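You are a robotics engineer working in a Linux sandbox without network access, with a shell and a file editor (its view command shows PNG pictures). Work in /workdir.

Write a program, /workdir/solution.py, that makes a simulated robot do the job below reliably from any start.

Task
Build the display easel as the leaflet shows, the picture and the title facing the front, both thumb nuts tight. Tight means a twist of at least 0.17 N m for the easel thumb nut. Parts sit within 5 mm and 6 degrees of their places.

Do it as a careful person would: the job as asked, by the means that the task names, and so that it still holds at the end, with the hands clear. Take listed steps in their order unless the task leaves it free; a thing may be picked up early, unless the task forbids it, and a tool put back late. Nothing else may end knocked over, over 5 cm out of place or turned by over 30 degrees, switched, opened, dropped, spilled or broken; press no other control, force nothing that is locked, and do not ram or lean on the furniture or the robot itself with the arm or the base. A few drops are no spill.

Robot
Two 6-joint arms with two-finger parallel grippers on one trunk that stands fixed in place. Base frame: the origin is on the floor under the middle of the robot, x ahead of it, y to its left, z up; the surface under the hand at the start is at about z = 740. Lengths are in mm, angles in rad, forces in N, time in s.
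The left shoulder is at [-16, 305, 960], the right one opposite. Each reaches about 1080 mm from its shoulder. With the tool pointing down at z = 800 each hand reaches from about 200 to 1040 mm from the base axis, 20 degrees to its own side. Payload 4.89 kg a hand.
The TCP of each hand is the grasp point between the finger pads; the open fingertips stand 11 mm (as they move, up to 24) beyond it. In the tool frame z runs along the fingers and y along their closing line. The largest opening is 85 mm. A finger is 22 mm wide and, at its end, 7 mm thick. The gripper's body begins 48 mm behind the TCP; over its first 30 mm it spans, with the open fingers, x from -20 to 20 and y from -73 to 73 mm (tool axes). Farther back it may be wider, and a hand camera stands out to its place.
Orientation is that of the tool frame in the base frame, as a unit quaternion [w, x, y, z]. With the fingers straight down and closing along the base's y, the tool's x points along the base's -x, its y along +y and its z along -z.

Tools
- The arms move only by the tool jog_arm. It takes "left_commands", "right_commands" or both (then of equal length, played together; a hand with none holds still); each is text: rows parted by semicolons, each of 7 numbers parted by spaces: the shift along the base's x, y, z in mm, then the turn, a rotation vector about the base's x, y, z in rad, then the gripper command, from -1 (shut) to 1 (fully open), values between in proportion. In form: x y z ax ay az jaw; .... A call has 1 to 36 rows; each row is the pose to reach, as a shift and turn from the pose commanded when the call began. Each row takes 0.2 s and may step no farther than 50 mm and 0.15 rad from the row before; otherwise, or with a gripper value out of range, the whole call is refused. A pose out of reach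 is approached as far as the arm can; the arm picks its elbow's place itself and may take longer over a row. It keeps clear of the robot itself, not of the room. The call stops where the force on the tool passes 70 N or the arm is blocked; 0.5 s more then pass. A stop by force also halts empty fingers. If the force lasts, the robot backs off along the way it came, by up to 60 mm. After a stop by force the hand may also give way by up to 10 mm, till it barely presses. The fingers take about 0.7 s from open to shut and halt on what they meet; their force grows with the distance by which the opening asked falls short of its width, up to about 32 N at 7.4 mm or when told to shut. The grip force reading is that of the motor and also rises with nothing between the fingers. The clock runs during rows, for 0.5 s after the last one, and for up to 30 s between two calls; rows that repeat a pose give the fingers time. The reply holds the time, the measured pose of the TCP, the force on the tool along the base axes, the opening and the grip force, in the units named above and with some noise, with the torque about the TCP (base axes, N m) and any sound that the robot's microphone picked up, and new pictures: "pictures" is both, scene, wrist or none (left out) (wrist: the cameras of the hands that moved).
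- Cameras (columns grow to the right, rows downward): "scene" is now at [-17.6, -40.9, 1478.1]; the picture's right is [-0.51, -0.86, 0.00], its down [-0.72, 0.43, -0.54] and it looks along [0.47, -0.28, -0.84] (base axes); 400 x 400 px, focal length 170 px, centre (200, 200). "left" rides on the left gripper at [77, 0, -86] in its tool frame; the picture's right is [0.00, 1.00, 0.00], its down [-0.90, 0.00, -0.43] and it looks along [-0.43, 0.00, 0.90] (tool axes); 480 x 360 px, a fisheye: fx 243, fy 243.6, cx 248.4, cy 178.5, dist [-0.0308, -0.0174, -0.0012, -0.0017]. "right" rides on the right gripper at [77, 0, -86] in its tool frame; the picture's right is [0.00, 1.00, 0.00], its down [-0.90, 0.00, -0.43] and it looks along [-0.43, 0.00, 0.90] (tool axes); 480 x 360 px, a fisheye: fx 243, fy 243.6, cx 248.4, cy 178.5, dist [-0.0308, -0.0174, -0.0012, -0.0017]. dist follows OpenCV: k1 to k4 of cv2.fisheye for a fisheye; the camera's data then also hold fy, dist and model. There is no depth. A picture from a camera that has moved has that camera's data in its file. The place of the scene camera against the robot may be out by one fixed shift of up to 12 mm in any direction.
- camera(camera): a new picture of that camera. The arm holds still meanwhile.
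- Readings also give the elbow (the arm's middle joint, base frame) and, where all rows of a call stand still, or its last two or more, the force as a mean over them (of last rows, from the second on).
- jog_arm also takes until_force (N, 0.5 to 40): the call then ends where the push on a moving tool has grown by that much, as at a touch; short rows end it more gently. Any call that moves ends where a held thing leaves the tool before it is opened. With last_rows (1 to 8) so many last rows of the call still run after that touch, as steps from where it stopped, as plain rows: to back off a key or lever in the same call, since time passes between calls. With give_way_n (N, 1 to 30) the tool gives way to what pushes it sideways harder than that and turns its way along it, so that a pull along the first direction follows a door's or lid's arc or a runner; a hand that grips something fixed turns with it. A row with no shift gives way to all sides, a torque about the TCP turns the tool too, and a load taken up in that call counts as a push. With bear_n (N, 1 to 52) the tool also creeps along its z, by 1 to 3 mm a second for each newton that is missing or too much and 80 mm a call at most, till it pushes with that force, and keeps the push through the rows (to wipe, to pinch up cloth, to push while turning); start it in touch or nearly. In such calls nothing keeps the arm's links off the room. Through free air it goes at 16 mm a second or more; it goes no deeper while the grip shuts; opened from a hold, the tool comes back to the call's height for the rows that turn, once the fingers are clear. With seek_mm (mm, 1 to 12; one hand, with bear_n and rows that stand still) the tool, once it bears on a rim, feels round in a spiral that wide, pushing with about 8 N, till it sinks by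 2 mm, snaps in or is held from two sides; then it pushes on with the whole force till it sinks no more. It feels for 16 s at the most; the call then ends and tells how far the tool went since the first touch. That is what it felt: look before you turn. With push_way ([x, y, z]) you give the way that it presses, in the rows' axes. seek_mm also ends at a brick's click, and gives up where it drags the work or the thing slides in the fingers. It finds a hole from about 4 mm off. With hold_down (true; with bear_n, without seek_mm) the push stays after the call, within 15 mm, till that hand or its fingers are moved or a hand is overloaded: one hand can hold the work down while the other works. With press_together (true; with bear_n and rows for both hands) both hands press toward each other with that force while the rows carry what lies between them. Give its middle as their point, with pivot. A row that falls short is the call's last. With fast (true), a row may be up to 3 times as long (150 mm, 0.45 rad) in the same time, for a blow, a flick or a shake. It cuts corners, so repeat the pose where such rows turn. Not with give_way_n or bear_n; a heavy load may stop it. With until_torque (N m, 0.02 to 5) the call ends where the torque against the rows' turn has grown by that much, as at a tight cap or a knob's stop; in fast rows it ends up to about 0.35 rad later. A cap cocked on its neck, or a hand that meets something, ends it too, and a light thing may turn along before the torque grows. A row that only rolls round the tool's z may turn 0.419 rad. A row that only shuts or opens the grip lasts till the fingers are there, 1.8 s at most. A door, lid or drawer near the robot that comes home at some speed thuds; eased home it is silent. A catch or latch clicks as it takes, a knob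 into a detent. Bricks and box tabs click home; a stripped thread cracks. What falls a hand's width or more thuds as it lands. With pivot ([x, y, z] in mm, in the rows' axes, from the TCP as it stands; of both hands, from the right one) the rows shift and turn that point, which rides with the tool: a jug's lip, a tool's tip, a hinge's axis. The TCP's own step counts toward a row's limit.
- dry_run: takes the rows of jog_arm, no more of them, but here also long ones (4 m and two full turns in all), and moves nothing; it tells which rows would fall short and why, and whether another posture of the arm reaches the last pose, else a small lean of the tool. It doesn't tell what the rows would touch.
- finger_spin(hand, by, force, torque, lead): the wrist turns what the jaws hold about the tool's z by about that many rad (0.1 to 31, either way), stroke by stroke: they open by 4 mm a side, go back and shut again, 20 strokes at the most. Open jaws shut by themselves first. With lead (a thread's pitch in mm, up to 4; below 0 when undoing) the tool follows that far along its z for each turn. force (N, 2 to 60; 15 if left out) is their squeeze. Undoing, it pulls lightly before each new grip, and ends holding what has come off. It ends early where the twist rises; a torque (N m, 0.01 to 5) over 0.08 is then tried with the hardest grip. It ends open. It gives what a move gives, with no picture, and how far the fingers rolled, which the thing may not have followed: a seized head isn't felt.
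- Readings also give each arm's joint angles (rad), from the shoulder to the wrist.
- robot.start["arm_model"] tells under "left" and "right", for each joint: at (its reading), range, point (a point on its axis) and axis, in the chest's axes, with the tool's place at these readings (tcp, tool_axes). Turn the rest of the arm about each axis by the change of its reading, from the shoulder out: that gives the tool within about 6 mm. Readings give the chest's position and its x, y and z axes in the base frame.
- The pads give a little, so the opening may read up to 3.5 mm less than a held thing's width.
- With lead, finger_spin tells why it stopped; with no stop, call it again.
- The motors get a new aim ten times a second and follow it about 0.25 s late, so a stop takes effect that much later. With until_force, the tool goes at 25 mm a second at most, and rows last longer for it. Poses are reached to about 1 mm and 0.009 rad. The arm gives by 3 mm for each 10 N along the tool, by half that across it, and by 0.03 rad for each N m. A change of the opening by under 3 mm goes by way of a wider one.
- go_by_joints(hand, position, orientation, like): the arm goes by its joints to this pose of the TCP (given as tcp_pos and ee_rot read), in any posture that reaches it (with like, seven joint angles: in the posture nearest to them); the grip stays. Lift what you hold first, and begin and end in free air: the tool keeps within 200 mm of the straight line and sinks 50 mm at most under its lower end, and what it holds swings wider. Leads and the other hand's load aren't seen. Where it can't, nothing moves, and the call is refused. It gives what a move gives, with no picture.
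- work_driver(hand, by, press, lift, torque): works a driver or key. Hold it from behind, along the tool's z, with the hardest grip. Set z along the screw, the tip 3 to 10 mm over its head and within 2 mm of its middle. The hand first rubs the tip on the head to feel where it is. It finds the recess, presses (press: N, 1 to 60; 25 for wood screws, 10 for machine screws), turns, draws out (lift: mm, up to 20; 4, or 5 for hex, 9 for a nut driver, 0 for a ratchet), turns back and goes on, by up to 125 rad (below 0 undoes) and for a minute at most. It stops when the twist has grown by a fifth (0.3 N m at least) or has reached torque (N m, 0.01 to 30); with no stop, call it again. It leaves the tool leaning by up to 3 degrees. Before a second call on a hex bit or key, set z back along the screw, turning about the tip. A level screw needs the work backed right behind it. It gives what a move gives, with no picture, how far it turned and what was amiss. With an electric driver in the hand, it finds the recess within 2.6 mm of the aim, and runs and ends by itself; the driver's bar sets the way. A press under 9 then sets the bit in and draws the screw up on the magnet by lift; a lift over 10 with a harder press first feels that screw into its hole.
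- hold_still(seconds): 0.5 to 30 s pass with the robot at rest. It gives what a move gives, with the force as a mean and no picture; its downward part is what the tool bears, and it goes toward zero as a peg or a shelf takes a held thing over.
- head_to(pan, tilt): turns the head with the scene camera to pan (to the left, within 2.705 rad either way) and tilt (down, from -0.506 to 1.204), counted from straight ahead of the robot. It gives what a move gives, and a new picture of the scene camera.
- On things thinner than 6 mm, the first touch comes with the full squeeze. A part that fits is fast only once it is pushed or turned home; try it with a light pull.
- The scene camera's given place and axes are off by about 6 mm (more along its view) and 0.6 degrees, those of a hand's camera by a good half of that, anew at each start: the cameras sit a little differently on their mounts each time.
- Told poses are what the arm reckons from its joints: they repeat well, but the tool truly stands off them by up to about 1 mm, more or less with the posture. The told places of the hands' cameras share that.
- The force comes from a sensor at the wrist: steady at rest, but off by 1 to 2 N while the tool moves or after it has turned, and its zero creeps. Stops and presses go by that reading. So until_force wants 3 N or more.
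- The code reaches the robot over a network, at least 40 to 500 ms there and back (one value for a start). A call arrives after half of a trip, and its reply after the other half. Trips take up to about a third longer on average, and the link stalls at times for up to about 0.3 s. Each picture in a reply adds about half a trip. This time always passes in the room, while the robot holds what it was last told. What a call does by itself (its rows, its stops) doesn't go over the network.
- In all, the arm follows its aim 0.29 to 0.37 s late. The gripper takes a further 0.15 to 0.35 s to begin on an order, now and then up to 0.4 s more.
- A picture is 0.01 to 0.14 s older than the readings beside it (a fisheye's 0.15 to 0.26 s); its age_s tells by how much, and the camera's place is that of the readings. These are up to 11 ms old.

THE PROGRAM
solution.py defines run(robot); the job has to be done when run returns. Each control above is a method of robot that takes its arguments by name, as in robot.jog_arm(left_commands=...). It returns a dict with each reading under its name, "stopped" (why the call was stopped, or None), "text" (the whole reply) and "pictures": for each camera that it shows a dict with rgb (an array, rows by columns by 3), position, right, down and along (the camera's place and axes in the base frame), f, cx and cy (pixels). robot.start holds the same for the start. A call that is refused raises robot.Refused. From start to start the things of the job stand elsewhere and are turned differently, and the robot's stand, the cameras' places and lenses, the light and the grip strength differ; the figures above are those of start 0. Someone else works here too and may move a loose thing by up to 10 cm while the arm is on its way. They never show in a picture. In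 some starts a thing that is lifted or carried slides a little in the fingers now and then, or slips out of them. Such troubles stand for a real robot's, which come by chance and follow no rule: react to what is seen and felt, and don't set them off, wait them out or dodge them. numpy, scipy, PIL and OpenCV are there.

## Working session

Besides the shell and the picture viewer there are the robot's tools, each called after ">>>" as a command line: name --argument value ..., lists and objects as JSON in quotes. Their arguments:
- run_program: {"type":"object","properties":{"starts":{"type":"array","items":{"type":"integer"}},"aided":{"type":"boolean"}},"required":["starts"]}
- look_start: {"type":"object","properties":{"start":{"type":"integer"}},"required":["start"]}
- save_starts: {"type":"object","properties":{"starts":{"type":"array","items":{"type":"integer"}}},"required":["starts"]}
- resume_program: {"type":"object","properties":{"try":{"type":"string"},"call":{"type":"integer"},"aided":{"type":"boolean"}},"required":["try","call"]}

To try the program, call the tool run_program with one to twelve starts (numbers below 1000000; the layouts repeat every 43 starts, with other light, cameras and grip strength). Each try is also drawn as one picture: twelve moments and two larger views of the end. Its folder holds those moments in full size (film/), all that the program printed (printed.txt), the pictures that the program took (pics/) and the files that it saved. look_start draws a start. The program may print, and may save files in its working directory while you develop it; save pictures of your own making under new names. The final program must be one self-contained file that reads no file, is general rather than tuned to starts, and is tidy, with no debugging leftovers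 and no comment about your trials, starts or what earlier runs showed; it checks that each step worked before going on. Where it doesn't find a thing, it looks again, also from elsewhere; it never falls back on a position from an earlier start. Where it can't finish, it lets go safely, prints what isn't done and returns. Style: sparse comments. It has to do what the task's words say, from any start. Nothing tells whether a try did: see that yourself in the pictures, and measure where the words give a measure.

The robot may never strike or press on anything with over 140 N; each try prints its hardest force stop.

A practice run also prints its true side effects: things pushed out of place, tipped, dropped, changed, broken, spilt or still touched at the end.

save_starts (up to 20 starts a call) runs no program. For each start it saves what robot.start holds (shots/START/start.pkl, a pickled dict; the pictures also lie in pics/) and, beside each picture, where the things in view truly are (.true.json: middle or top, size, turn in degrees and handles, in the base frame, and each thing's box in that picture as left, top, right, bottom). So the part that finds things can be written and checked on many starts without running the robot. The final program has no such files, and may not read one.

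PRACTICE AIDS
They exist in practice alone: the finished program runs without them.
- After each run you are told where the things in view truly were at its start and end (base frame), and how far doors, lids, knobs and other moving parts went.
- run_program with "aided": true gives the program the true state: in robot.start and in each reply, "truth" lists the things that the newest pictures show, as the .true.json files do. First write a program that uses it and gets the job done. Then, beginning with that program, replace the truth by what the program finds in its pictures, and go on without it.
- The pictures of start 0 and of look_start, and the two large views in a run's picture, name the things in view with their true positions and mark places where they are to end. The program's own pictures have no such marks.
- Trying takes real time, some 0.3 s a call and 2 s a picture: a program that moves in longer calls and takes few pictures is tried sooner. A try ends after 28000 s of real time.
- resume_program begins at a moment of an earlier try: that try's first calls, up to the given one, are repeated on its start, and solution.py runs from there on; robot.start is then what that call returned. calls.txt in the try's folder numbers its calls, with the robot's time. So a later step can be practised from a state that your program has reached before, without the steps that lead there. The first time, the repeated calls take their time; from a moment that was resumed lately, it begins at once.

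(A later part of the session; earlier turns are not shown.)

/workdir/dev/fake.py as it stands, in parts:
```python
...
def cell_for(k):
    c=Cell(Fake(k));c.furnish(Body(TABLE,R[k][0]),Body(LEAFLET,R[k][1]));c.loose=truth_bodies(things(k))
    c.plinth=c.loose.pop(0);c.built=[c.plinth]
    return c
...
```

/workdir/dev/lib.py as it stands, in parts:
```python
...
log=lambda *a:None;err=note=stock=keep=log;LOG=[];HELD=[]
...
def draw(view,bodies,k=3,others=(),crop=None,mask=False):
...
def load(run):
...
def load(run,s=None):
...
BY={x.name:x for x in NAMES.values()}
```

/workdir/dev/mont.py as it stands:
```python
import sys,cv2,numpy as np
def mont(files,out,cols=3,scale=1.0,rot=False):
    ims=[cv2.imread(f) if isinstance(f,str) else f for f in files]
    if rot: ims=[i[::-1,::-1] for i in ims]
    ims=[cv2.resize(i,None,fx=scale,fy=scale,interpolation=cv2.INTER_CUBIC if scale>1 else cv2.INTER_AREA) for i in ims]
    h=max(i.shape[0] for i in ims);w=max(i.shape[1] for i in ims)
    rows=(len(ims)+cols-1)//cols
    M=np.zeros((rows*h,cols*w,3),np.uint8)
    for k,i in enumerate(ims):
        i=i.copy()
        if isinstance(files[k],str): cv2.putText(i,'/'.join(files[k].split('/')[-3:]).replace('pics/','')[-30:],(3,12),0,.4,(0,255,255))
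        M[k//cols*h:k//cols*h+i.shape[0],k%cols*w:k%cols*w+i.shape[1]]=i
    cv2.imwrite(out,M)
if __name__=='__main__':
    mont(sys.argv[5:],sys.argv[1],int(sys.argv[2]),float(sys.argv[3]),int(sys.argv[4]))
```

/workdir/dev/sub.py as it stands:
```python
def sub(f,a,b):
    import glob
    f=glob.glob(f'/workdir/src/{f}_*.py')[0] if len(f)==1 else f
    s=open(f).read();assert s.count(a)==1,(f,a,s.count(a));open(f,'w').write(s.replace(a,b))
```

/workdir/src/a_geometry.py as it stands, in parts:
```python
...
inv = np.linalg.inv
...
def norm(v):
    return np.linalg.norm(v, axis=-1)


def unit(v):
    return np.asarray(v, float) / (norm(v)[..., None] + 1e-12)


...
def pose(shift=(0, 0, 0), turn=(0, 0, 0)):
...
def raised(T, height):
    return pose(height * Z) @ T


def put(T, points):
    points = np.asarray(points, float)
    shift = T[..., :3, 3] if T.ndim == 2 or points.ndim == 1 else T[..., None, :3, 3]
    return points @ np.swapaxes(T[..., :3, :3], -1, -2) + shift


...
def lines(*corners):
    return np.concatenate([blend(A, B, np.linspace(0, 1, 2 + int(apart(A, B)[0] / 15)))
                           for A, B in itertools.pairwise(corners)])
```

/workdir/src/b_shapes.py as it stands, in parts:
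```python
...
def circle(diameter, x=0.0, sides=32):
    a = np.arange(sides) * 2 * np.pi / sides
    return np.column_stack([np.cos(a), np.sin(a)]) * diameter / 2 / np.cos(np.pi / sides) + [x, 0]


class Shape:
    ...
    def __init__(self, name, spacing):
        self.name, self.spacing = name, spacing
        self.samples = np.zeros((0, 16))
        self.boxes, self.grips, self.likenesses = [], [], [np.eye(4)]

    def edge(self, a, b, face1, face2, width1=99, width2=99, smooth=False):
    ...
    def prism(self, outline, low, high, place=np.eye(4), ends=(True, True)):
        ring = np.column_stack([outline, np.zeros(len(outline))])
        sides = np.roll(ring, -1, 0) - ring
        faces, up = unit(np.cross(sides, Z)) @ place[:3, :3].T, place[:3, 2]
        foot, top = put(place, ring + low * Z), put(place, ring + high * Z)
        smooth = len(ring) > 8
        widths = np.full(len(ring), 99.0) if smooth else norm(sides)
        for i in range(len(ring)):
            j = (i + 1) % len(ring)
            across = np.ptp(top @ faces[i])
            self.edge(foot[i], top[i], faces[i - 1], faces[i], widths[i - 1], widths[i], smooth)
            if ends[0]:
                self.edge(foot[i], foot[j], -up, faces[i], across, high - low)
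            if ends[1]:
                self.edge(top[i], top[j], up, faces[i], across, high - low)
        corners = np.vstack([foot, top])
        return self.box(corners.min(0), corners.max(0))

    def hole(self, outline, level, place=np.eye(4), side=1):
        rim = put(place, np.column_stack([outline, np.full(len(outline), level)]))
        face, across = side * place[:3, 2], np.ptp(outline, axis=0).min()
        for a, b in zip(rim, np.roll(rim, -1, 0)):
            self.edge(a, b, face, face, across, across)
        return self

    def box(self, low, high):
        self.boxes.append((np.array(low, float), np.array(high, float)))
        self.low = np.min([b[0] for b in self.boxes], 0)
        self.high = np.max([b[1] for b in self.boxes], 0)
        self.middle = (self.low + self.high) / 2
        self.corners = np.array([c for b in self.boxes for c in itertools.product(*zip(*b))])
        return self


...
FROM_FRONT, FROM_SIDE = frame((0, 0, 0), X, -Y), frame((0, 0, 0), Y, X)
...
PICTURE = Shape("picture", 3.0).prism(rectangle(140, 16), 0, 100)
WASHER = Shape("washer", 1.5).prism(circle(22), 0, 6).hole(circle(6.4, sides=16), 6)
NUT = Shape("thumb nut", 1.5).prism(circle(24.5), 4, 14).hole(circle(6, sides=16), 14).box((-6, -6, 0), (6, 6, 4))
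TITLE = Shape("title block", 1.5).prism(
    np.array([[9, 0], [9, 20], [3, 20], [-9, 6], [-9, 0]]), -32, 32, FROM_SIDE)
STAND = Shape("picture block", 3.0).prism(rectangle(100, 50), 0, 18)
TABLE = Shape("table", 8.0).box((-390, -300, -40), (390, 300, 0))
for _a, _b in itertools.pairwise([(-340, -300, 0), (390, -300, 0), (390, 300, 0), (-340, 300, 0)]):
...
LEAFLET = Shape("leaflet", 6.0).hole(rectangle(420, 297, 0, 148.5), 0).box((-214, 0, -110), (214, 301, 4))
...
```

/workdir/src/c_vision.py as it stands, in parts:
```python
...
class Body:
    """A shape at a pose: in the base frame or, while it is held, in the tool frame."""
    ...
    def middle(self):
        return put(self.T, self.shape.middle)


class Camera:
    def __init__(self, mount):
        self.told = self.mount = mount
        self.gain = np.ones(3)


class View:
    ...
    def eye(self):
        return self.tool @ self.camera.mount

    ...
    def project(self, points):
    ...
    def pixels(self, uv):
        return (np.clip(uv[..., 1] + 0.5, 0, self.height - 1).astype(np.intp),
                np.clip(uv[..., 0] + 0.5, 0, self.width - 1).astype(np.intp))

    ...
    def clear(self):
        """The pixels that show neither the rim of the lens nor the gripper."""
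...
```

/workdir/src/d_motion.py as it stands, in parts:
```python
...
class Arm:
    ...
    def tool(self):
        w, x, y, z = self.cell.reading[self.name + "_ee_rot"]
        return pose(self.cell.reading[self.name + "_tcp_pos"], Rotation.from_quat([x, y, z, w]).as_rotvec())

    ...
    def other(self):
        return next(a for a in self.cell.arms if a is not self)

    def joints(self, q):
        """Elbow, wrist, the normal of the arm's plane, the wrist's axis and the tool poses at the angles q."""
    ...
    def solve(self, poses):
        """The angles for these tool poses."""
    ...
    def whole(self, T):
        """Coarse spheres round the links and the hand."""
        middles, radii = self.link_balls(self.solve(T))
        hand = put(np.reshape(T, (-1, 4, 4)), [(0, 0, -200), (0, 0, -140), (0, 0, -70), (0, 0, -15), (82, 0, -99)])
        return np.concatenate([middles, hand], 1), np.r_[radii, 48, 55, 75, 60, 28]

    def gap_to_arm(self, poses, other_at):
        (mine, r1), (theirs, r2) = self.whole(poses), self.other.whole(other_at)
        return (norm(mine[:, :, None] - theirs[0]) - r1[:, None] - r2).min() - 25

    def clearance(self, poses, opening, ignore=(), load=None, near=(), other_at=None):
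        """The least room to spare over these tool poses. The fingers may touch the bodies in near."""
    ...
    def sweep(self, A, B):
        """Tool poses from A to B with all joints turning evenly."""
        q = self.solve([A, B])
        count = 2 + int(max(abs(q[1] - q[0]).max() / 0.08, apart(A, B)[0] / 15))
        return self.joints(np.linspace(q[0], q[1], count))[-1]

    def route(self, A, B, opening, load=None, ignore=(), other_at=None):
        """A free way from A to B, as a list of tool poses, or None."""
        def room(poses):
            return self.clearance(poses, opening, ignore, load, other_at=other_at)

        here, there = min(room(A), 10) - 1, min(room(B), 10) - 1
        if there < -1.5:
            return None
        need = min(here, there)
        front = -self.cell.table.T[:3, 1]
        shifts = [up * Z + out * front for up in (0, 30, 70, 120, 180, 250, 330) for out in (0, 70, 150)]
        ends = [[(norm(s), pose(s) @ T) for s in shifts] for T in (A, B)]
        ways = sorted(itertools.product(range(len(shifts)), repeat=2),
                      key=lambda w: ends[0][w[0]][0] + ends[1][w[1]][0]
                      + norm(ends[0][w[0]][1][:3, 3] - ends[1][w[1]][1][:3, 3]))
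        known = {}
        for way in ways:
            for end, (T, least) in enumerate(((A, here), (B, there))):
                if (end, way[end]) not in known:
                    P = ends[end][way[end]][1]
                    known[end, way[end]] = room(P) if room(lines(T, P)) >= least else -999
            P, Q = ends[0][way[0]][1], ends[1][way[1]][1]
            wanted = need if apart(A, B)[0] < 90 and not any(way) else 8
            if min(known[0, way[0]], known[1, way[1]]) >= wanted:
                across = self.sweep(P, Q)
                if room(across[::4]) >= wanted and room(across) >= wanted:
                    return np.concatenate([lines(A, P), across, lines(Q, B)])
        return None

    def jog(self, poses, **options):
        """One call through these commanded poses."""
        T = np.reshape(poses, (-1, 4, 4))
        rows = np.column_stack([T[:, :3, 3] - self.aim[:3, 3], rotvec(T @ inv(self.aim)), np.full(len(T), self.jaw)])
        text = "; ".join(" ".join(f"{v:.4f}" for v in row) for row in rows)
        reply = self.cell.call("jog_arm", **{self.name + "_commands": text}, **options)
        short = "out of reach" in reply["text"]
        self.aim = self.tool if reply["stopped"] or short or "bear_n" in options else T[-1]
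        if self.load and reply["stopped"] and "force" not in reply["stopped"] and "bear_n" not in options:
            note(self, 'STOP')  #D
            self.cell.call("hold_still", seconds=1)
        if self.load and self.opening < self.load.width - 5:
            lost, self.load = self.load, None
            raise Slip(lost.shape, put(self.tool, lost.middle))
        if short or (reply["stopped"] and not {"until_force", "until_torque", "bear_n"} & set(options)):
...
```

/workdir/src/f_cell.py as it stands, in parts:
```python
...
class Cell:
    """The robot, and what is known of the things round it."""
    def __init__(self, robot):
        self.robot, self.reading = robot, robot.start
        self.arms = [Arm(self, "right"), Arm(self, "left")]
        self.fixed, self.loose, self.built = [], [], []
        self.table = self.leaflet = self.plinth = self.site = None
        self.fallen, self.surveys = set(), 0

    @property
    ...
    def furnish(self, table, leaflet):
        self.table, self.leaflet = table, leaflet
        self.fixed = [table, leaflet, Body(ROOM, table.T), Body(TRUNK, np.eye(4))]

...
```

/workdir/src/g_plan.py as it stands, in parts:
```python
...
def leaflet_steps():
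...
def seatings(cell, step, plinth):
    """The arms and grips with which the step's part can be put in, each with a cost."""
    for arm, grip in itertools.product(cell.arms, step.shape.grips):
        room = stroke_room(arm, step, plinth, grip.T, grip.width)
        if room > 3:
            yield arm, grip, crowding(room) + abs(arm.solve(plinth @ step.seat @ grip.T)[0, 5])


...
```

View /workdir/tmp/a.png

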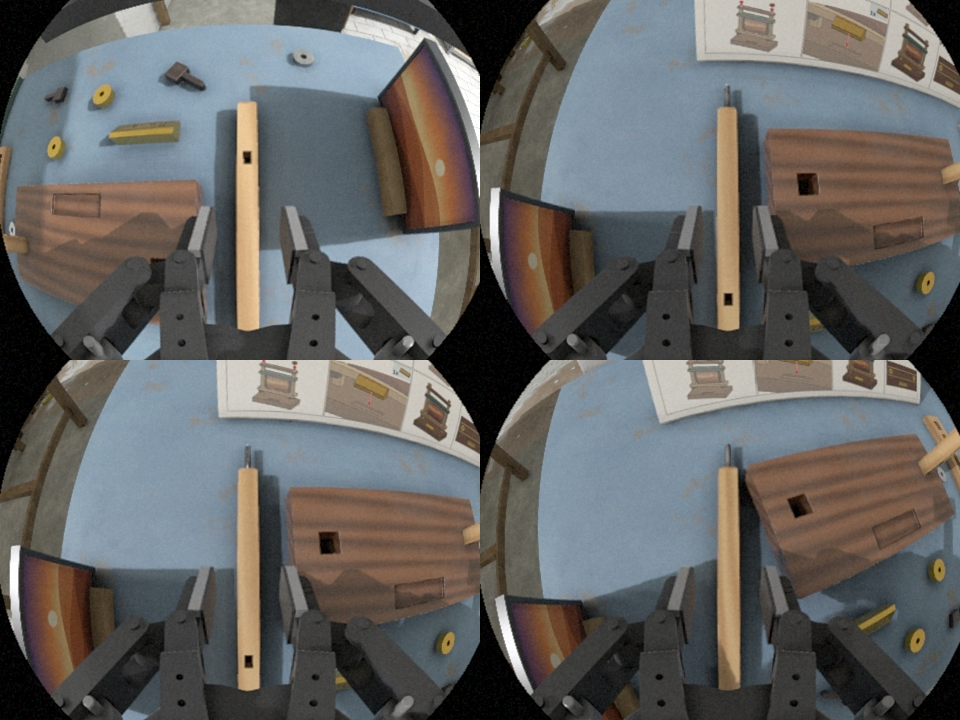

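```bash
cd /workdir; dev/lg 19 8 '/== 8/,$' | head -24; echo ----; dev/lg 19 16 '/== 8/,$' | grep -v 'plinth \[' | head -70
```

```text
== 8 right washer call 147 t 456.2
confirm #148 washer [-.6 .4 0] .93 32 q .90 true[.2 .8 .1] y-45 t0
 shut #152 l [658.1 -156.1 765.1] w 22.0
 plinth [.1 .4 0] -.11 .97 106 true[-.7 -.5 .8]
 guide [-.8 -.9] .95 163 true[-.8 -.1 .8]
 plinth [0 .3 0] -.15 .91 223 true[-.6 -.4 .8]
 guide [-1 -.4] .95 357 true[-.6 0 .8]
 dab [0 0] miss [-.5 -.1 .1] short .7 [-.2 .1 .7] 22.0 False true[-.1 .7 .8] y45 t0
 seen #159 [-.3 .2 .5] [.4 0 0] .95 21 true[-.1 .7 .8] y45 t0
== 9 left washer call 159 t 492.5
confirm #161 washer [.2 .3 0] .98 32 q .92 true[0 -.1 .1] y-36 t0
 shut #165 r [655.5 -42.5 765] w 21.7
TROUBLE no free way for the right arm #166
TROUBLE no free way for the right arm #166
 down #169 r [654 -41.6 765] w 21.7 stopped in row 12 (right hand): touch
confirm #172 washer [-1.1 .5 0] .95 32 q .91 true[-.1 0 .1] y-7 t0
 shut #177 r [653.4 -42.8 764.6] w 21.7
TROUBLE no free way for the right arm #178
stock (14, 'MISS', ['washer'], 'FALSE', [('washer', array([765.7, 103.4, 969.2]))])
TROUBLE no free way for the right arm #186
 down #190 r [653.6 -42.3 764.8] w 21.7
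confirm #193 washer [-.3 -.4 0] .98 32 q .90 true[.1 .1 .1] y-7 t0
 shut #199 r [653.9 -43 765.3] w 21.7
TROUBLE no free way for the right arm #200
----
== 8 right washer call 254 t 765.8
confirm #255 washer [.3 .6 0] .96 33 q .88 true[-.2 .7 0] y37 t0
 shut #259 r [341.3 -532.3 764.7] w 21.7
 guide [-.3 -.5] .91 157 true[0 -.4 .1]
 guide [-.4 -.8] .92 339 true[0 -.3 .1]
 dab [0 0] miss [.2 -.1 -.3] short .2 [.1 -.2 .1] 21.7 True true[-.7 .2 .1] y-83 t0
 seen #268 [0 -.5 0] [.1 .1 0] 1.00 21 true[-.7 .2 .1] y-83 t0
== 9 left washer call 268 t 805.8
rearrange washer right carry [25 0 0] [0 0 0]
confirm #269 washer [.1 -.3 0] .98 34 q .86 true[-.1 -.3 0] y-54 t0
TROUBLE stopped in row 3 (right hand): the held thing left the tool; the commanded pose is now the measured one #272
rearrange washer right carry [25 0 0] [0 0 0]
confirm #273 washer [-2.8 -4.8 0] .98 34 q .83 true[0 .5 0] y-48 t0
 shut #276 r [242.7 -241.1 767] w 22.0
 down #280 r [271 -235.7 767.1] w 22.0 stopped in row 12 (right hand): touch
confirm #285 washer [1.2 -.5 0] .97 34 q .90 true[-.6 -.5 0] y-49 t0
 shut #291 l [265.9 -237 765] w 21.7
 guide [-.1 .2] .91 143 true[.3 .4 .1] y1 t0
 guide [-.2 -.1] .90 316 true[.1 .2 0] y1 t0
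 dab [0 0] miss [-.5 .2 -.2] short .5 [-.2 .1 .5] 21.7 True true[-.3 -.5 .1] y12 t1
 seen #299 [-.6 -.3 .9] [.8 0 0] .95 21 true[-.3 -.5 .1] y12 t0
== 10 right thumb nut call 299 t 894.1
confirm #301 thumb nut [1.3 .7 .1] .92 39 q .70 true[-1 -1.6 3.9] y2 t0
 shut #305 r [348.9 -381.5 763.8] w 23.9
 guide [.1 -.1] .84 25 true[-.7 .6 .1] y-83 t0
 guide [.2 -.2] .82 46 true[-.8 .4 .1] y-83 t0
 dab [0 0] miss [.3 -.2 .1] short 6.7 [.2 .1 6.6] 23.9 False true[0 -1 10.1] y31 t0
 spun #314 r [503.3 -373 1007.1] w .0 heard: thud fingers rolled: 1.92 strokes: 2 stopped: the grip shut on nothing
 seen #318 [1.4 -.2 -12] [0 -.3 0] .51 28 true[-76.1 67.9 -232.9] y7 t180
 seen #320 [-.3 -4 -8.8] [-1.1 0 0] .49 65 true[-76.1 67.9 -232.9] y7 t180
rearrange thumb nut right carry [50 25.1 0] [0 0 0]
confirm #321 thumb nut [1.3 1.5 0] .96 30 q .83 true[-.4 -.9 3.9] y-29 t0
TROUBLE stopped in row 3 (right hand): the force on the tool passed its limit at 70 N (the readings are from after the stop); the commanded pose is now the measured one #
rearrange thumb nut right carry [50 .1 0] [0 0 0]
confirm #325 thumb nut [-1.6 .4 0] .96 30 q .86 true[-.9 -1.3 3.9] y-23 t0
TROUBLE stopped in row 2 (right hand): the force on the tool passed its limit at 70 N (the readings are from after the stop); the commanded pose is now the measured one #
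rearrange thumb nut right carry [50 25.1 0] [0 0 0]
confirm #331 thumb nut [-.2 0 0] .96 31 q .84 true[-.9 -1.1 3.9] y-22 t0
TROUBLE stopped in row 2 (right hand): the force on the tool passed its limit at 70 N (the readings are from after the stop); the commanded pose is now the measured one #
stock (15, 'MISS', [], 'FALSE', [])
rearrange thumb nut right carry [50 .1 0] [0 0 0]
confirm #343 thumb nut [.4 1.4 0] .97 32 q .85 true[-.7 -1.1 3.9] y-21 t0
TROUBLE stopped in row 2 (right hand): the force on the tool passed its limit at 70 N (the readings are from after the stop); the commanded pose is now the measured one #
rearrange thumb nut right carry [50 .1 0] [0 0 0]
confirm #347 thumb nut [.1 -.3 0] .96 30 q .87 true[-1 -1.3 3.9] y-16 t0
 shut #352 r [314.6 -381.4 765.8] w 23.2 stops so far: 4, the hardest at 70 N
 down #356 r [364 -380 765.7] w 23.2 stops so far: 4, the hardest at 70 N stopped in row 12 (right hand): touch
confirm #359 thumb nut [-1.1 .5 0] .87 40 q .70 true[-1.2 -1 3.9] y-8 t0
 shut #362 r [358.9 -377.3 764.2] w 23.2 stops so far: 4, the hardest at 70 N
 usable? 2.0 .1 [36.6 38.3]
 guide [0 -.4] .84 25 true[-.5 .8 .1] y-83 t0
 guide [-.1 -.3] .85 46 true[-.6 .7 .1] y-83 t0
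 dab [0 0] miss [.3 .1 .2] short 6.1 [.3 .1 6] 23.2 False true[0 -.9 10.1] y22 t1
 spun #371 r [502.6 -372.5 1004.1] w 5.7 heard: thud stops so far: 4, the hardest at 70 N fingers rolled: 1.92 strokes: 2 stopped: the grip shut on nothing
 seen #375 [1.9 -3.2 -6.1] [-.2 -.2 0] .54 39 true[76.4 31.1 -227.9] y-88 t90
 seen #377 [.3 -4 -9.2] [-1 -.1 0] .60 63 true[76.4 31.1 -227.9] y-88 t90
stock (14, 'MISS', ['thumb nut'], 'FALSE', [])
TROUBLE there is no way to take hold of the thumb nut #383
stock (15, 'MISS', ['thumb nut'], 'FALSE', [('thumb nut', array([559.8, -437.8, 743]))])
TROUBLE there is no way to take hold of the thumb nut #389
stock (14, 'MISS', ['thumb nut'], 'FALSE', [])
stock (14, 'MISS', ['thumb nut'], 'FALSE', [])
TROUBLE there is no way to take hold of the thumb nut #401
stock (14, 'MISS', ['thumb nut'], 'FALSE', [])
TROUBLE there is no way to take hold of the thumb nut #407
stock (14, 'MISS', ['thumb nut'], 'FALSE', [])
TROUBLE there is no way to take hold of the thumb nut #413
stock (14, 'MISS', ['thumb nut'], 'FALSE', [])
stock (14, 'MISS', ['thumb nut'], 'FALSE', [])
TROUBLE there is no way to take hold of the thumb nut #425
```

```bash
cd /workdir/dev; cat > calls.py <<'E'
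from lib import *
L,V,S,H=load(int(sys.argv[1]),int(sys.argv[2]))
for k in eval(sys.argv[3]):
    n,kw,r=L[k-1];h='left' if 'left_commands' in kw or kw.get('hand')=='left' else 'right'
    rows=kw.get(h+'_commands','').split(';')
    print(k,n[:4],h[0],len(rows),np.array(rows[-1].split(),float).round(1),{a:b for a,b in kw.items() if 'comm' not in a and a!='pictures'},r[h+'_tcp_pos'],r[h+'_ft_force'],r[h+'_grip_width'],(r['stopped'] or '')[:70])
E
python3 calls.py 19 16 '[*range(269,277),*range(321,327)]'; cat > q.py <<'E'
from lib import *
L,V,S,H=load(19,16)
ims=[draw(V[k],[],k=1) for k in (269,321)]
cv2.imwrite('/workdir/tmp/a.png',np.hstack(ims[:2]))
print(L[323][2]['text'])
E
python3 q.py
```

```text
269 jog_ r 14 [-258.   137.1 -204.8   -0.     0.2   -0.3   -0. ] {} [245.0, -235.3, 821.8] [0.1, 0.5, 0.7] 42.6 
270 jog_ r 6 [  0.1  -0.3 -44.    0.    0.    0.   -0. ] {} [245.2, -235.6, 778.0] [1.0, 0.7, 0.4] 42.6 
271 jog_ r 4 [  0.   0. -11.   0.  -0.  -0.  -0.] {'until_force': 6} [245.6, -235.4, 767.1] [-0.4, 0.2, -0.3] 42.6 
272 jog_ r 3 [ 0.  0.  0. -0. -0. -0. -1.] {} [246.0, -234.9, 770.8] [-0.6, -0.1, 0.8] 0.0 stopped in row 3 (right hand): the held thing left the tool; the comma
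273 jog_ r 7 [-0.7 -1.2 51.2  0.  -0.   0.  -0. ] {} [245.6, -235.8, 821.7] [-0.4, -0.6, -0.4] 42.2 
274 jog_ r 6 [ -2.8  -4.8 -44.    0.    0.   -0.   -0. ] {} [242.7, -241.1, 778.1] [-0.2, -0.1, 0.4] 42.2 
275 jog_ r 4 [  0.   0. -11.  -0.   0.   0.  -0.] {'until_force': 6} [242.5, -241.1, 766.9] [0.1, 0.5, -0.9] 42.2 
276 jog_ r 3 [ 0.  0.  0. -0.  0.  0. -1.] {} [242.7, -241.1, 767.0] [0.0, 0.5, -0.5] 22.0 
321 jog_ r 14 [-218.5   -9.4 -298.2   -0.1    0.6   -0.3    0. ] {} [304.8, -375.1, 817.9] [0.3, 0.6, -0.1] 44.8 
322 jog_ r 6 [  1.3   1.5 -36.   -0.   -0.   -0.    0. ] {} [305.8, -373.0, 782.1] [0.7, 0.8, 0.6] 44.8 
323 jog_ r 7 [  0.   0. -19.   0.  -0.   0.   0.] {'until_force': 6} [306.4, -373.4, 763.5] [-0.2, 0.0, 0.1] 44.8 stopped in row 7 (right hand): the force on the tool changed by as muc
324 jog_ r 3 [ 0.  0.  0.  0. -0.  0. -1.] {} [306.8, -372.8, 766.4] [0.4, -0.9, -1.8] 23.2 stopped in row 3 (right hand): the force on the tool passed its limit 
325 jog_ r 7 [-0.9 -0.6 51.6  0.   0.   0.   0. ] {} [305.2, -373.1, 816.7] [-0.3, -0.1, -0.6] 45.2 
326 jog_ r 6 [ -1.6   0.4 -36.   -0.   -0.   -0.    0. ] {} [303.4, -373.0, 781.2] [-0.7, 0.0, -0.2] 45.2 
time_s: 987.3
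left_tcp_pos: [337.9, 448.3, 1268.3]
left_ee_rot: [0.001, -0.296, 0.955, -0.002]
left_ft_force: [0.4, 1.1, -1.0]
left_mean force: [0.27, 0.85, -0.48]
left_moment: [-0.13, 0.07, 0.03]
left_grip_width: 38.0
left_grasp_force: 0.2
left_joint angles: [-0.602, -0.503, 0.0, 1.602, 1.103, 1.569, 0.0]
left_elbow: [-105.2, 298.0, 1332.9]
right_tcp_pos: [306.8, -372.8, 766.4]
right_ee_rot: [-0.099, 0.001, 0.995, 0.0]
right_ft_force: [0.4, -0.9, -1.8]
right_mean force: [-1.29, 0.43, 6.52]
right_moment: [0.13, 0.07, -0.03]
right_grip_width: 23.2
right_grasp_force: 38.0
right_joint angles: [-0.307, 0.044, 0.0, 2.705, 2.557, 1.63, -0.298]
right_elbow: [80.1, -419.1, 1384.9]
right joints allow a turn about the tool's z of: [3.316, -2.618]
chest position: [-0.3, 0.1, 960.1]
chest axes: [[1.0, 0.0, 0.0005], [0.0, 1.0, -0.0002], [-0.0005, 0.0002, 1.0]]
head pan, tilt: [-0.426, 0.965]
stops so far: 1, the hardest at 70 N
stopped in row 3 (right hand): the force on the tool passed its limit at 70 N (the readings are from after the stop); the commanded pose is now the measured one
```

View /workdir/tmp/a.png

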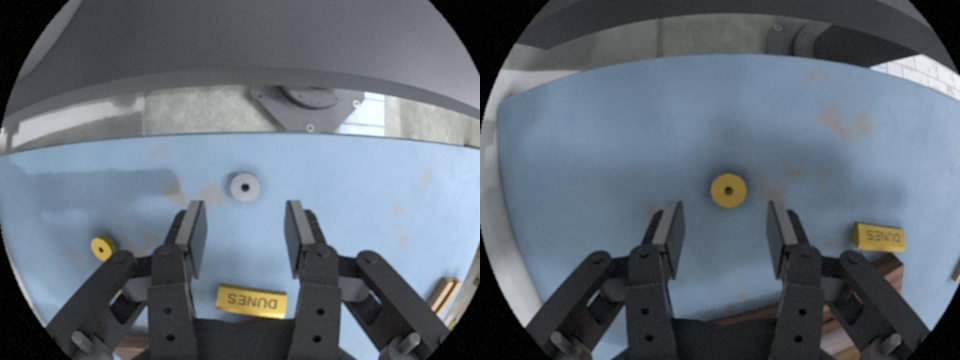

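```bash
cd /workdir; dev/lg 19 16 | grep -B3 -A2 'out of the way' | cut -c1-120| head -24; echo ---; dev/lg 19 27 '/== 0/,/== 1/' | grep -v 'dab \[[-12]' | head -24; echo ---;  dev/lg 19 12 '/== 5/,$' | grep -v 'plinth \[\|dab \[0 -\?1\|guide\|confirm\|usable' | cut -c1-150 | head -64
```

```text
 seen #65 [.7 1.8 -.9] [-.4 .2 .1] .95 180 true[1.2 1.7 -1.8]
== 1 left post call 65 t 181.3
rearrange post right carry [-25 -25 0] [0 0 0]
TROUBLE the left arm cannot get out of the way #65
rearrange post right carry [-25 -25 0] [0 0 0]
TROUBLE the left arm cannot get out of the way #65
rearrange post right carry [-25 -25 0] [0 0 0]
TROUBLE the left arm cannot get out of the way #65
stock (14, 'MISS', ['peg'], 'FALSE', [])
rearrange post right carry [-25 -25 0] [0 0 0]
---
== 0 right post call 8 t 42.6
confirm #9 post [-.2 .2 .2] .99 165 q .84 .71 true[-.6 .2 -.4] y1 t90
 shut #12 l [482.8 280.9 768.3] w 16.0
 inhand #15 SLID [-3.1 0 5] -1.2 s121 q .59 .66 .80 true[.3 -4.4 2.5] y1 t0
 plinth [-.4 -.2 0] .11 .94 197 true[-.6 -.1 .2]
 usable? 6.3 1.2 [40 40]
 plinth [-.4 -.2 0] .14 .91 436 true[-.7 0 .2] y-1 t0
 usable? 6.3 1.2 [40 40]
 dab [0 0] miss [-.1 .2 -.3] short 20.1 [-.6 -.7 20.1] 16.0 True true[-.2 -4.8 22.5] y0 t1
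 dab [0 1.3] miss [.4 .3 -.2] short 20.3 [.2 1.1 20.2] 16.0 True true[.2 -2.6 22.5] y0 t1
 dab [0 -1.3] miss [-.2 -.3 .4] short 20.5 [.3 -.6 20.4] 16.0 True true[0 -6.2 22.5] y0 t1
TROUBLE the right post does not go home #61
site .94 619 true[-1.2 -.5 .2]
 usable? 6.0 .8 [40 40]
 plinth [-.6 -.3 0] .23 .92 210 true[-.7 -.2 .2] y-1 t0
 usable? 6.1 .8 [40 40]
 plinth [-.6 -.3 0] .25 .89 452 true[-.7 -.2 .2] y-1 t0
 usable? 6.1 .8 [40 40]
 dab [0 0] miss [-.5 0 -.3] short 21.4 [-.6 -.4 21.3] 16.0 True true[-1 -4.4 22.5] y0 t1
 dab [0 1.3] miss [.1 0 -.6] short 21.3 [.6 1.4 21.2] 16.0 True true[-.4 -3.6 22.5] y-1 t1
 dab [0 -1.3] miss [0 -.1 -.6] short 21.0 [.2 -1.3 21] 16.0 True true[-.8 -5.8 22.5] y0 t1
TROUBLE the right post does not go home #114
site .96 619 true[-1.1 -.4 .2]
 down #121 l [485.4 283.5 771.5] w 16.0
---
== 5 picture call 143 t 371.3
 shut #149 r [472.9 -44.3 845.6] w 16.0
 dab [0 0] miss [0 -.3 -.3] short 6.6 [.1 -.5 6.4] 16.0 True true[1.2 .2 6.8]
 seen #159 [.7 .7 -.9] [-.4 -.6 -.5] .97 92 true[.4 1.3 .8]
== 6 clamp bar call 159 t 409.5
rearrange clamp bar right carry [0 25 0] [0 0 0]
 shut #163 r [543.8 -632.3 765] w 30.0
 down #167 r [543.2 -608.4 764.9] w 30.0
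 shut #176 r [548.2 -607.8 764.6] w 30.0
 dab [0 0] miss [-.3 -.2 .2] short 5.0 [-.9 .5 4] 30.0 True true[.5 .9 4.8] y-0 t2
 inhand #185 SLID [-.2 0 .2] 1.4 s82 q .78 .79 .89 true[.7 .5 1.7] y-0 t2
TROUBLE the clamp bar does not go home #191
site .62 408 true[-.5 -.2 1.5]
 inhand #204 SLID [-.3 0 .4] 1.4 s88 q .77 .79 .87 true[1 -.2 1.5] y-0 t2
 dab [0 0] miss [.9 -.1 .1] short 5.9 [.1 .3 3.3] 30.0 True true[1.3 0 4.8] y-0 t2
TROUBLE the clamp bar does not go home #214
site .60 409 true[-.6 .1 1.5]
 down #222 r [546.6 -607.7 764.2] w 30.0
 shut #228 r [547.5 -607.8 763.7] w 30.0
 inhand #236 SLID [.2 -.1 .2] -4.1 s126 q .40 .55 .82 true[.8 .2 2.3] y0 t4
 dab [0 0] miss [.1 .2 .1] short 50.5 [.5 -.2 43.4] 30.0 True true[.6 0 45.8] y-0 t4
TROUBLE the clamp bar does not go home #249
stock (14, 'MISS', ['clamp bar'], 'FALSE', [])
site .74 263 true[-.7 0 1.5]
 dab [0 0] miss [-.1 -.3 -.3] short .0 [.2 .1 -.6] 30.0 False true[.6 .1 .8] y-0 t1
 seen #269 [.4 .5 -1.1] [-.1 -.1 .2] .97 164 true[.8 1.1 .8]
== 7 head rail call 269 t 709.0
rearrange head rail right slide [-.1 50 0] [0 0 0]
 touch #272 r [424.9 -706.1 770.4] w 70.4 stopped in row 9 (right hand): touch
 slid #273 r [423.7 -656 770.2] w 70.4
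 shut #281 r [423.6 -658.2 765.7] w 24.0
 dab [0 0] miss [0 .2 .5] short 1.2 [.6 .9 .1] 24.0 False true[1.3 .9 1.5]
 seen #291 [.6 .4 -.5] [0 -.3 0] .86 162 true[1.3 .9 1.5]
== 8 right washer call 291 t 764.6
 shut #296 r [317.7 -564.8 764.1] w 21.2
 dab [0 0] miss [0 .6 -.1] short .7 [.4 .3 .7] 21.2 False true[1.5 .4 1.5] y-58 t0
 seen #304 [.6 0 .1] [.1 .1 0] .91 21 true[1.5 .4 1.5] y-59 t0
== 9 left washer call 304 t 798.3
rearrange washer left carry [50 .1 0] [0 0 0]
 shut #312 l [304.4 -397.5 765] w 21.6
 down #316 l [356.4 -395.4 764.8] w 21.6
 shut #326 r [355.9 -395.4 765.6] w 21.6
 dab [0 0] miss [.2 .6 .1] short 1.1 [.6 .2 1] 21.6 True true[1.1 .3 1.5] y-8 t1
 seen #335 [.8 .4 .4] [.3 0 0] 1.00 23 true[1.1 .3 1.5] y-9 t0
== 10 right thumb nut call 335 t 874.9
 shut #339 r [387.8 -432.2 763.2] w 24.8
 dab [0 0] miss [0 -.5 .2] short 7.4 [-.3 -.4 7.3] 24.8 False true[1.1 -1.6 11.5] y6 t0
 spun #348 r [576.2 -457.6 1003] w 5.6 heard: thud fingers rolled: 1.92 strokes: 2 stopped: the grip shut on nothing
 seen #352 [.5 -.2 -.2] [0 .2 0] .27 45 true[18.8 58.3 -226.5] y64 t90
 seen #354 [.2 -2.8 -10.4] [-.7 -.1 0] .47 58 true[18.8 58.3 -226.5] y64 t90
rearrange thumb nut right carry [25 0 0] [0 0 0]
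TROUBLE stopped in row 2 (right hand): the force on the tool passed its limit at 70 N (the readings are from after the stop); the commanded pose is no
rearrange thumb nut right carry [25 0 0] [0 0 0]
 shut #365 r [346.3 -450.8 765] w 24.8 stops so far: 1, the hardest at 70 N
 down #369 r [371 -451.2 765] w 24.8 stops so far: 1, the hardest at 70 N stopped in row 12 (right hand): touch
 shut #376 r [366.4 -449.2 763.4] w 24.4 stops so far: 1, the hardest at 70 N
 dab [0 0] miss [-.5 .3 -.3] short 6.8 [-.1 1.1 6.7] 24.4 True true[1 -.6 11.5] y36 t1
 spun #387 r [575.7 -458.2 1002.7] w 5.6 heard: thud stops so far: 1, the hardest at 70 N fingers rolled: 1.92 strokes: 2 stopped: the grip shut on no
 seen #391 [1.4 -1.5 -12.4] [-.3 0 0] .51 32 true[19.5 58.2 -226.5] y64 t90
 seen #393 [.4 -3.1 -10.1] [-.6 -.2 0] .44 59 true[18.8 58.4 -226.5] y64 t90
fallen [564.8 -537.6 742.9] [0 0 1] true[1.4 1.2 4.1] y-4 t180
 shut #400 r [564.8 -536.9 762.8] w 24.4 stops so far: 1, the hardest at 70 N
 dab [0 0] miss [0 .2 .2] short 5.3 [.1 .4 5.2] 24.4 False true[.7 .1 9.5] y56 t180
 spun #410 r [577.1 -457.1 997.2] w 37.2 stops so far: 1, the hardest at 70 N fingers rolled: 12.008 strokes: 6
```

```bash
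cd /workdir/dev; cat >> lib.py <<'E'
def cell_at(run,s,call):
    st,L,S,H=pickle.load(open(f'/workdir/runs/{run:03d}_start{s}/log.pkl','rb'))
    class R:
        start=st
        class Refused(Exception): pass
    c=Cell(R);x=[v for v in S.values() if v['call']<=call][-1];c.reading=L[call-1][2]
    c.furnish(Body(TABLE,x['table']),Body(LEAFLET,x['leaflet']))
    c.loose=[Body(BY[n],T) for n,T in x['loose']];c.built=[Body(BY[n],T) for n,T in x['built']];c.plinth=c.built[0];c.site=x['site']
    for a,v in zip(c.arms,x['arms']): a.aim,a.jaw,a.camera.mount,a.camera.gain=v;a.aim=a.tool
    return c
E
cat > q.py <<'E'
from lib import *
c=cell_at(19,16,65);a=c.arms[1]
print(a.tool[:3,3],a.solve(a.tool),a.other.tool[:3,3],a.clearance(a.tool,a.opening,other_at=a.other.tool),a.clearance(a.rest,a.opening,other_at=a.other.tool),a.solve(a.rest))
for up in (0,30,70,120,180,250,330):
    P=raised(a.tool,up);print(up,a.clearance(lines(a.tool,P),a.opening,other_at=a.other.tool).round(),a.clearance(a.sweep(P,a.rest),a.opening,other_at=a.other.tool).round(),a.gap_to_arm(P,a.other.tool).round())
c=cell_at(19,8,166);a=c.arms[0];st=leaflet_steps()[9]
print([(x.name,g.cost,round(k)) for x,g,k in seatings(c,st,c.plinth.T)])
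for g in WASHER.grips:
  print([round(a.clearance(c.plinth.T@st.seat@pose(d*g.T[:3,0]*-1+(st.travel+28)*Z)@g.T,22)) for d in (0,24,60)])
E
python3 q.py
```

```text
[ 461.9 -387.   884.2] [[-1.17  1.26  0.49 -0.06  2.5  -1.48]] [ 334.1 -364.7 1268.6] 11.125182294337847 35.59743123739639 [[ 0.6  -0.5   1.6  -0.    1.57 -0.  ]]
0 11.0 -15.0 33.0
30 11.0 -10.0 47.0
70 11.0 -6.0 69.0
120 -6.0 -45.0 21.0
180 -100.0 -100.0 -28.0
250 -100.0 -100.0 -51.0
330 -100.0 -100.0 -79.0
[('right', 0.0, 0), ('right', 4.5, 1), ('right', 4.5, 1), ('left', 0.0, 1), ('left', 4.5, 2), ('left', 4.5, 0)]
[30, -100, -100]
[30, -74, -100]
[30, -100, -100]
```

```bash
cd /workdir/dev; cat > q.py <<'E'
from lib import *
ims=[]
for s in (12,16):
  L,V,S,H=load(19,s);best={}
  for k,v in V.items():
    for t in v.reply.get('truth') or []:
        if 'nut' in t['name'] and t['centre'][2]<800 and v.opening>40:
            uv=v.project(np.array(t['centre']));d=norm(v.eye[:3,3]-t['centre']);el=(v.eye[2,3]-750)/d
            key=(round(t['tilt']/90),el>.85)
            if v.clear[v.pixels(uv)] and 40<uv[0]<440 and 40<uv[1]<320 and d<best.get(key,(999,))[0]: best[key]=(d,k,uv)
  for key,(d,k,uv) in sorted(best.items()):
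    x,y=uv.astype(int);im=cv2.resize(V[k].data['rgb'][y-30:y+30,x-30:x+30,::-1],None,fx=4,fy=4,interpolation=cv2.INTER_CUBIC)
    cv2.putText(im,f'{s}/{k} t{key[0]*90} d{d:.0f}',(2,14),0,.5,(255,255,255));ims.append(im)
ims+=[0*ims[0]]*(12-len(ims))
cv2.imwrite('/workdir/tmp/a.png',np.vstack([np.hstack(ims[:6]),np.hstack(ims[6:])]))
E
python3 q.py
```

```text
(no output)
```

View /workdir/tmp/a.png

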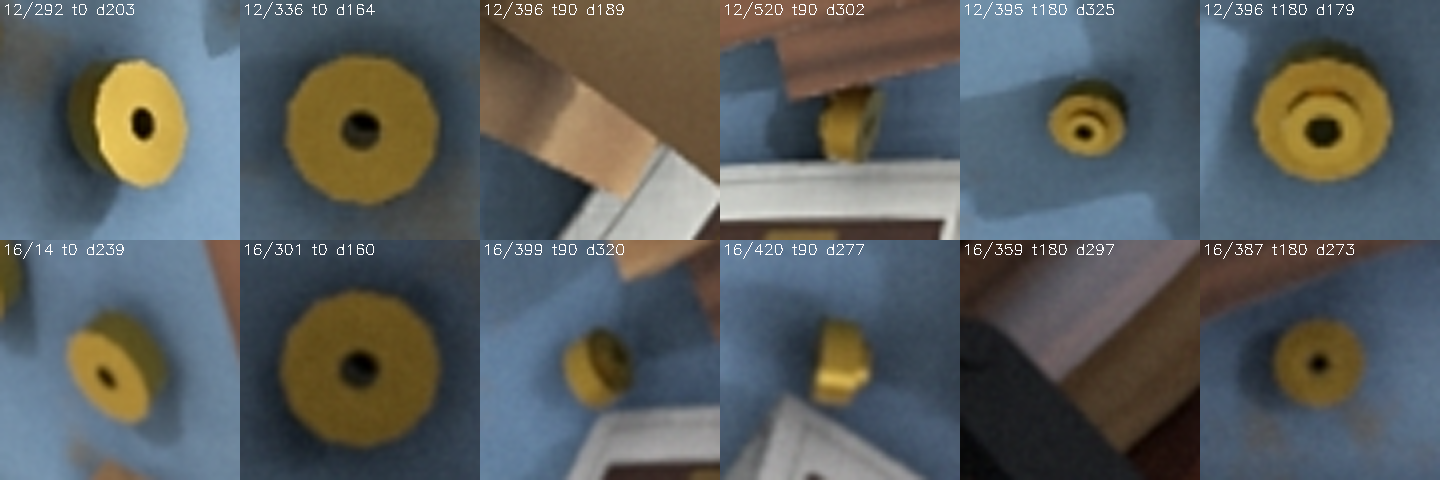

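```bash
cd /workdir; cp -r src tmp/src_019; cat > dev/e1.py <<'E'
from sub import sub
# shapes
sub('b','''        self.boxes, self.grips, self.likenesses = [], [], [np.eye(4)]
''','''        self.solids, self.boxes, self.grips, self.likenesses = [], [], [], [np.eye(4)]
        self.tops = [Z, -Z, X, -X, Y, -Y]
''')
sub('b','''        corners = np.vstack([foot, top])
        return self.box(corners.min(0), corners.max(0))
''','''        return self.solid(np.vstack([foot, top]))
''')
sub('b','''        self.boxes.append((np.array(low, float), np.array(high, float)))
        self.low = np.min([b[0] for b in self.boxes], 0)
        self.high = np.max([b[1] for b in self.boxes], 0)
''','''        return self.solid(np.array(list(itertools.product(*zip(low, high))), float))

    def solid(self, points):
        self.solids.append(points)
        self.boxes.append((points.min(0), points.max(0)))
        self.vertices = np.vstack(self.solids)
        self.low, self.high = self.vertices.min(0), self.vertices.max(0)
''')
sub('b','''        self.middle = (self.low + self.high) / 2
''','''        self.middle, self.length = (self.low + self.high) / 2, max(self.high - self.low)
''')
sub('b','''.hole(circle(6, sides=16), 14).box((-6, -6, 0), (6, 6, 4))
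''','''.hole(circle(6, sides=16), 14)
NUT.prism(circle(13, sides=24), 0, 4, ends=(True, False)).hole(circle(6, sides=16), 0, side=-1)
''')
sub('b','''.hole(circle(6.4, sides=16), 6)
''','''.hole(circle(6.4, sides=16), 6)
WASHER.hole(circle(6.4, sides=16), 0, side=-1)
''')
sub('b','''-32, 32, FROM_SIDE)
''','''-32, 32, FROM_SIDE)
TITLE.tops.append(unit((0, 14, -12)))
''')
# vision
sub('c','''        return put(self.T, self.shape.middle)

''','''        return put(self.T, self.shape.middle)

    @property
    def evidence(self):
        """Edges that were found count for a pose, and edges that were missed against it."""
        return self.seen * (self.quality - 0.4)

''')
# routes
sub('d','''        known = {}
        for way in ways:''','''        known, trees = {}, [[A[None]], [B[None]]]
        for way in ways:''')
sub('d','''                    known[end, way[end]] = room(P) if room(lines(T, P)) >= least else -999
''','''                    known[end, way[end]] = room(P) if room(lines(T, P)) >= least else -999
                    trees[end] += [lines(T, P)] * bool(known[end, way[end]] >= 8)
''')
sub('d','''                    return np.concatenate([lines(A, P), across, lines(Q, B)])
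        return None
''','''                    return np.concatenate([lines(A, P), across, lines(Q, B)])
        return self.detour(trees, lambda poses: room(poses[::-4]) >= 8 and room(poses) >= 8)

    def detour(self, trees, free):
        """Grows two trees of ways by random steps till they can be joined."""
        chance = self.cell.chance
        for k in range(240 * all(len(tree) > 1 for tree in trees)):
            way = trees[k % 2][chance.integers(len(trees[k % 2]))]
            onward = self.sweep(way[-1], self.joints(self.solve(way[-1]) + chance.normal(0, 0.25, 6))[-1][0])
            if free(onward):
                trees[k % 2].append(np.concatenate([way, onward]))
                mate = min(trees[1 - k % 2], key=lambda w: norm(w[-1, :3, 3] - onward[-1, :3, 3]) + 10 * len(w))
                first, last = (mate, trees[1][-1]) if k % 2 else (trees[0][-1], mate)
                if free(self.sweep(first[-1], last[-1])):
                    return np.concatenate([first, self.sweep(first[-1], last[-1]), last[::-1]])
        return None
''')
sub('f','''        self.fallen, self.surveys = set(), 0
''','''        self.fallen, self.surveys, self.troubles = set(), 0, 0
        self.chance = np.random.default_rng(0)
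''')
E
python3 dev/e1.py; cd dev; cat > q.py <<'E'
from lib import *
import time
for s,k in ((16,65),):
  c=cell_at(19,s,k);a=c.arms[1]
  for _ in range(5):
    t=time.time();w=a.route(a.tool,a.rest,a.opening,None,other_at=a.other.tool);print(None if w is None else len(w),round(time.time()-t,1))
E
python3 q.py; cd ..; dev/lg 19 3 | grep -n 'out of the way'; tail -5 runs/019_start3/log.txt | cut -c1-150
```

```text
None 2.7
None 2.5
146 2.0
79 2.4
79 1.5
175:TROUBLE the left arm cannot get out of the way #395
TROUBLE the clamp bar does not go home #385
stock (14, 'MISS', ['clamp bar'], 'FALSE', [])
TROUBLE the left arm cannot get out of the way #395
GIVE UP the clamp bar could not be put in its place
== 13 end call 395 t 1080.6
```

```bash
cd /workdir/dev; cat > q.py <<'E'
from fake import *
for az in (0.3,0.6,0.8,1.0,1.2):
  o=[]
  for k in range(43):
    c=cell_for(k);o.append([a.clearance(a.joints(np.array([[az*a.side,-0.5,1.6,0,np.pi/2,0]]))[-1][0],85) for a in c.arms])
  print(az,np.percentile(o,[0,10,50],axis=0).T.round().ravel())
E
python3 q.py
```

```text
0.3 [36. 36. 36. 36. 36. 36.]
0.6 [36. 36. 36. 36. 36. 36.]
0.8 [28. 28. 28. 28. 28. 28.]
1.0 [28. 36. 36. 36. 36. 36.]
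1.2 [-19.  30.  36.  36.  36.  36.]
```

```bash
cd /workdir/dev; cat > q.py <<'E'
from fake import *
for az in (0.3,0.6,0.8):
  o=[]
  for k in range(43):
    c=cell_for(k);a=c.arms[0];m,r=a.whole(a.joints(np.array([[az*a.side,-0.5,1.6,0,np.pi/2,0]]))[-1][0]);o.append((388-put(inv(c.table.T),m[0])[:,0]-r).min())
  print(az,np.percentile(o,[0,10,50]).round())
import time
for s,k in ((16,65),(3,395)):
  c=cell_at(19,s,k);a=c.arms[1];b=c.arms[0]
  for az in (0.3,0.6,0.8):
    t=time.time();w=a.route(a.tool,a.rest,a.opening,None,other_at=b.joints(np.array([[-az,-0.5,1.6,0,np.pi/2,0]]))[-1][0]);print(s,az,None if w is None else len(w),round(time.time()-t,1),a.tool[:3,3],b.tool[:3,3])
E
python3 q.py
```

```text
0.3 [127. 173. 186.]
0.6 [ 90. 111. 148.]
0.8 [ 66.  80. 124.]
16 0.3 None 2.7 [ 461.9 -387.   884.2] [ 334.1 -364.7 1268.6]
16 0.6 None 2.5 [ 461.9 -387.   884.2] [ 334.1 -364.7 1268.6]
16 0.8 79 1.5 [ 461.9 -387.   884.2] [ 334.1 -364.7 1268.6]
3 0.3 None 0.2 [ 569.7 -459.8  983. ] [ 333.4 -364.5 1268.7]
3 0.6 None 0.2 [ 569.7 -459.8  983. ] [ 333.4 -364.5 1268.7]
3 0.8 74 0.1 [ 569.7 -459.8  983. ] [ 333.4 -364.5 1268.7]
```

```bash
cd /workdir; ls runs/019_start16 runs/019_start16/film | head -30 | tr '\n' ' '; python3 - <<'E'
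import cv2,glob,numpy as np
ims=[cv2.resize(cv2.imread(sorted(glob.glob(f'runs/019_start{s}/film/*'))[3]),(520,390)) for s in (16,8)]
cv2.imwrite('tmp/a.png',np.hstack(ims))
E
```

```text
runs/019_start16: calls.txt film film.png log.pkl log.txt pics printed.txt solution.py  runs/019_start16/film: 00_0s.png 01_47s.png 02_99s.png 03_147s.png 04_221s.png 05_308s.png 06_477s.png 07_662s.png 08_822s.png 09_962s.png 10_1194s.png 11_1373s.png 
```

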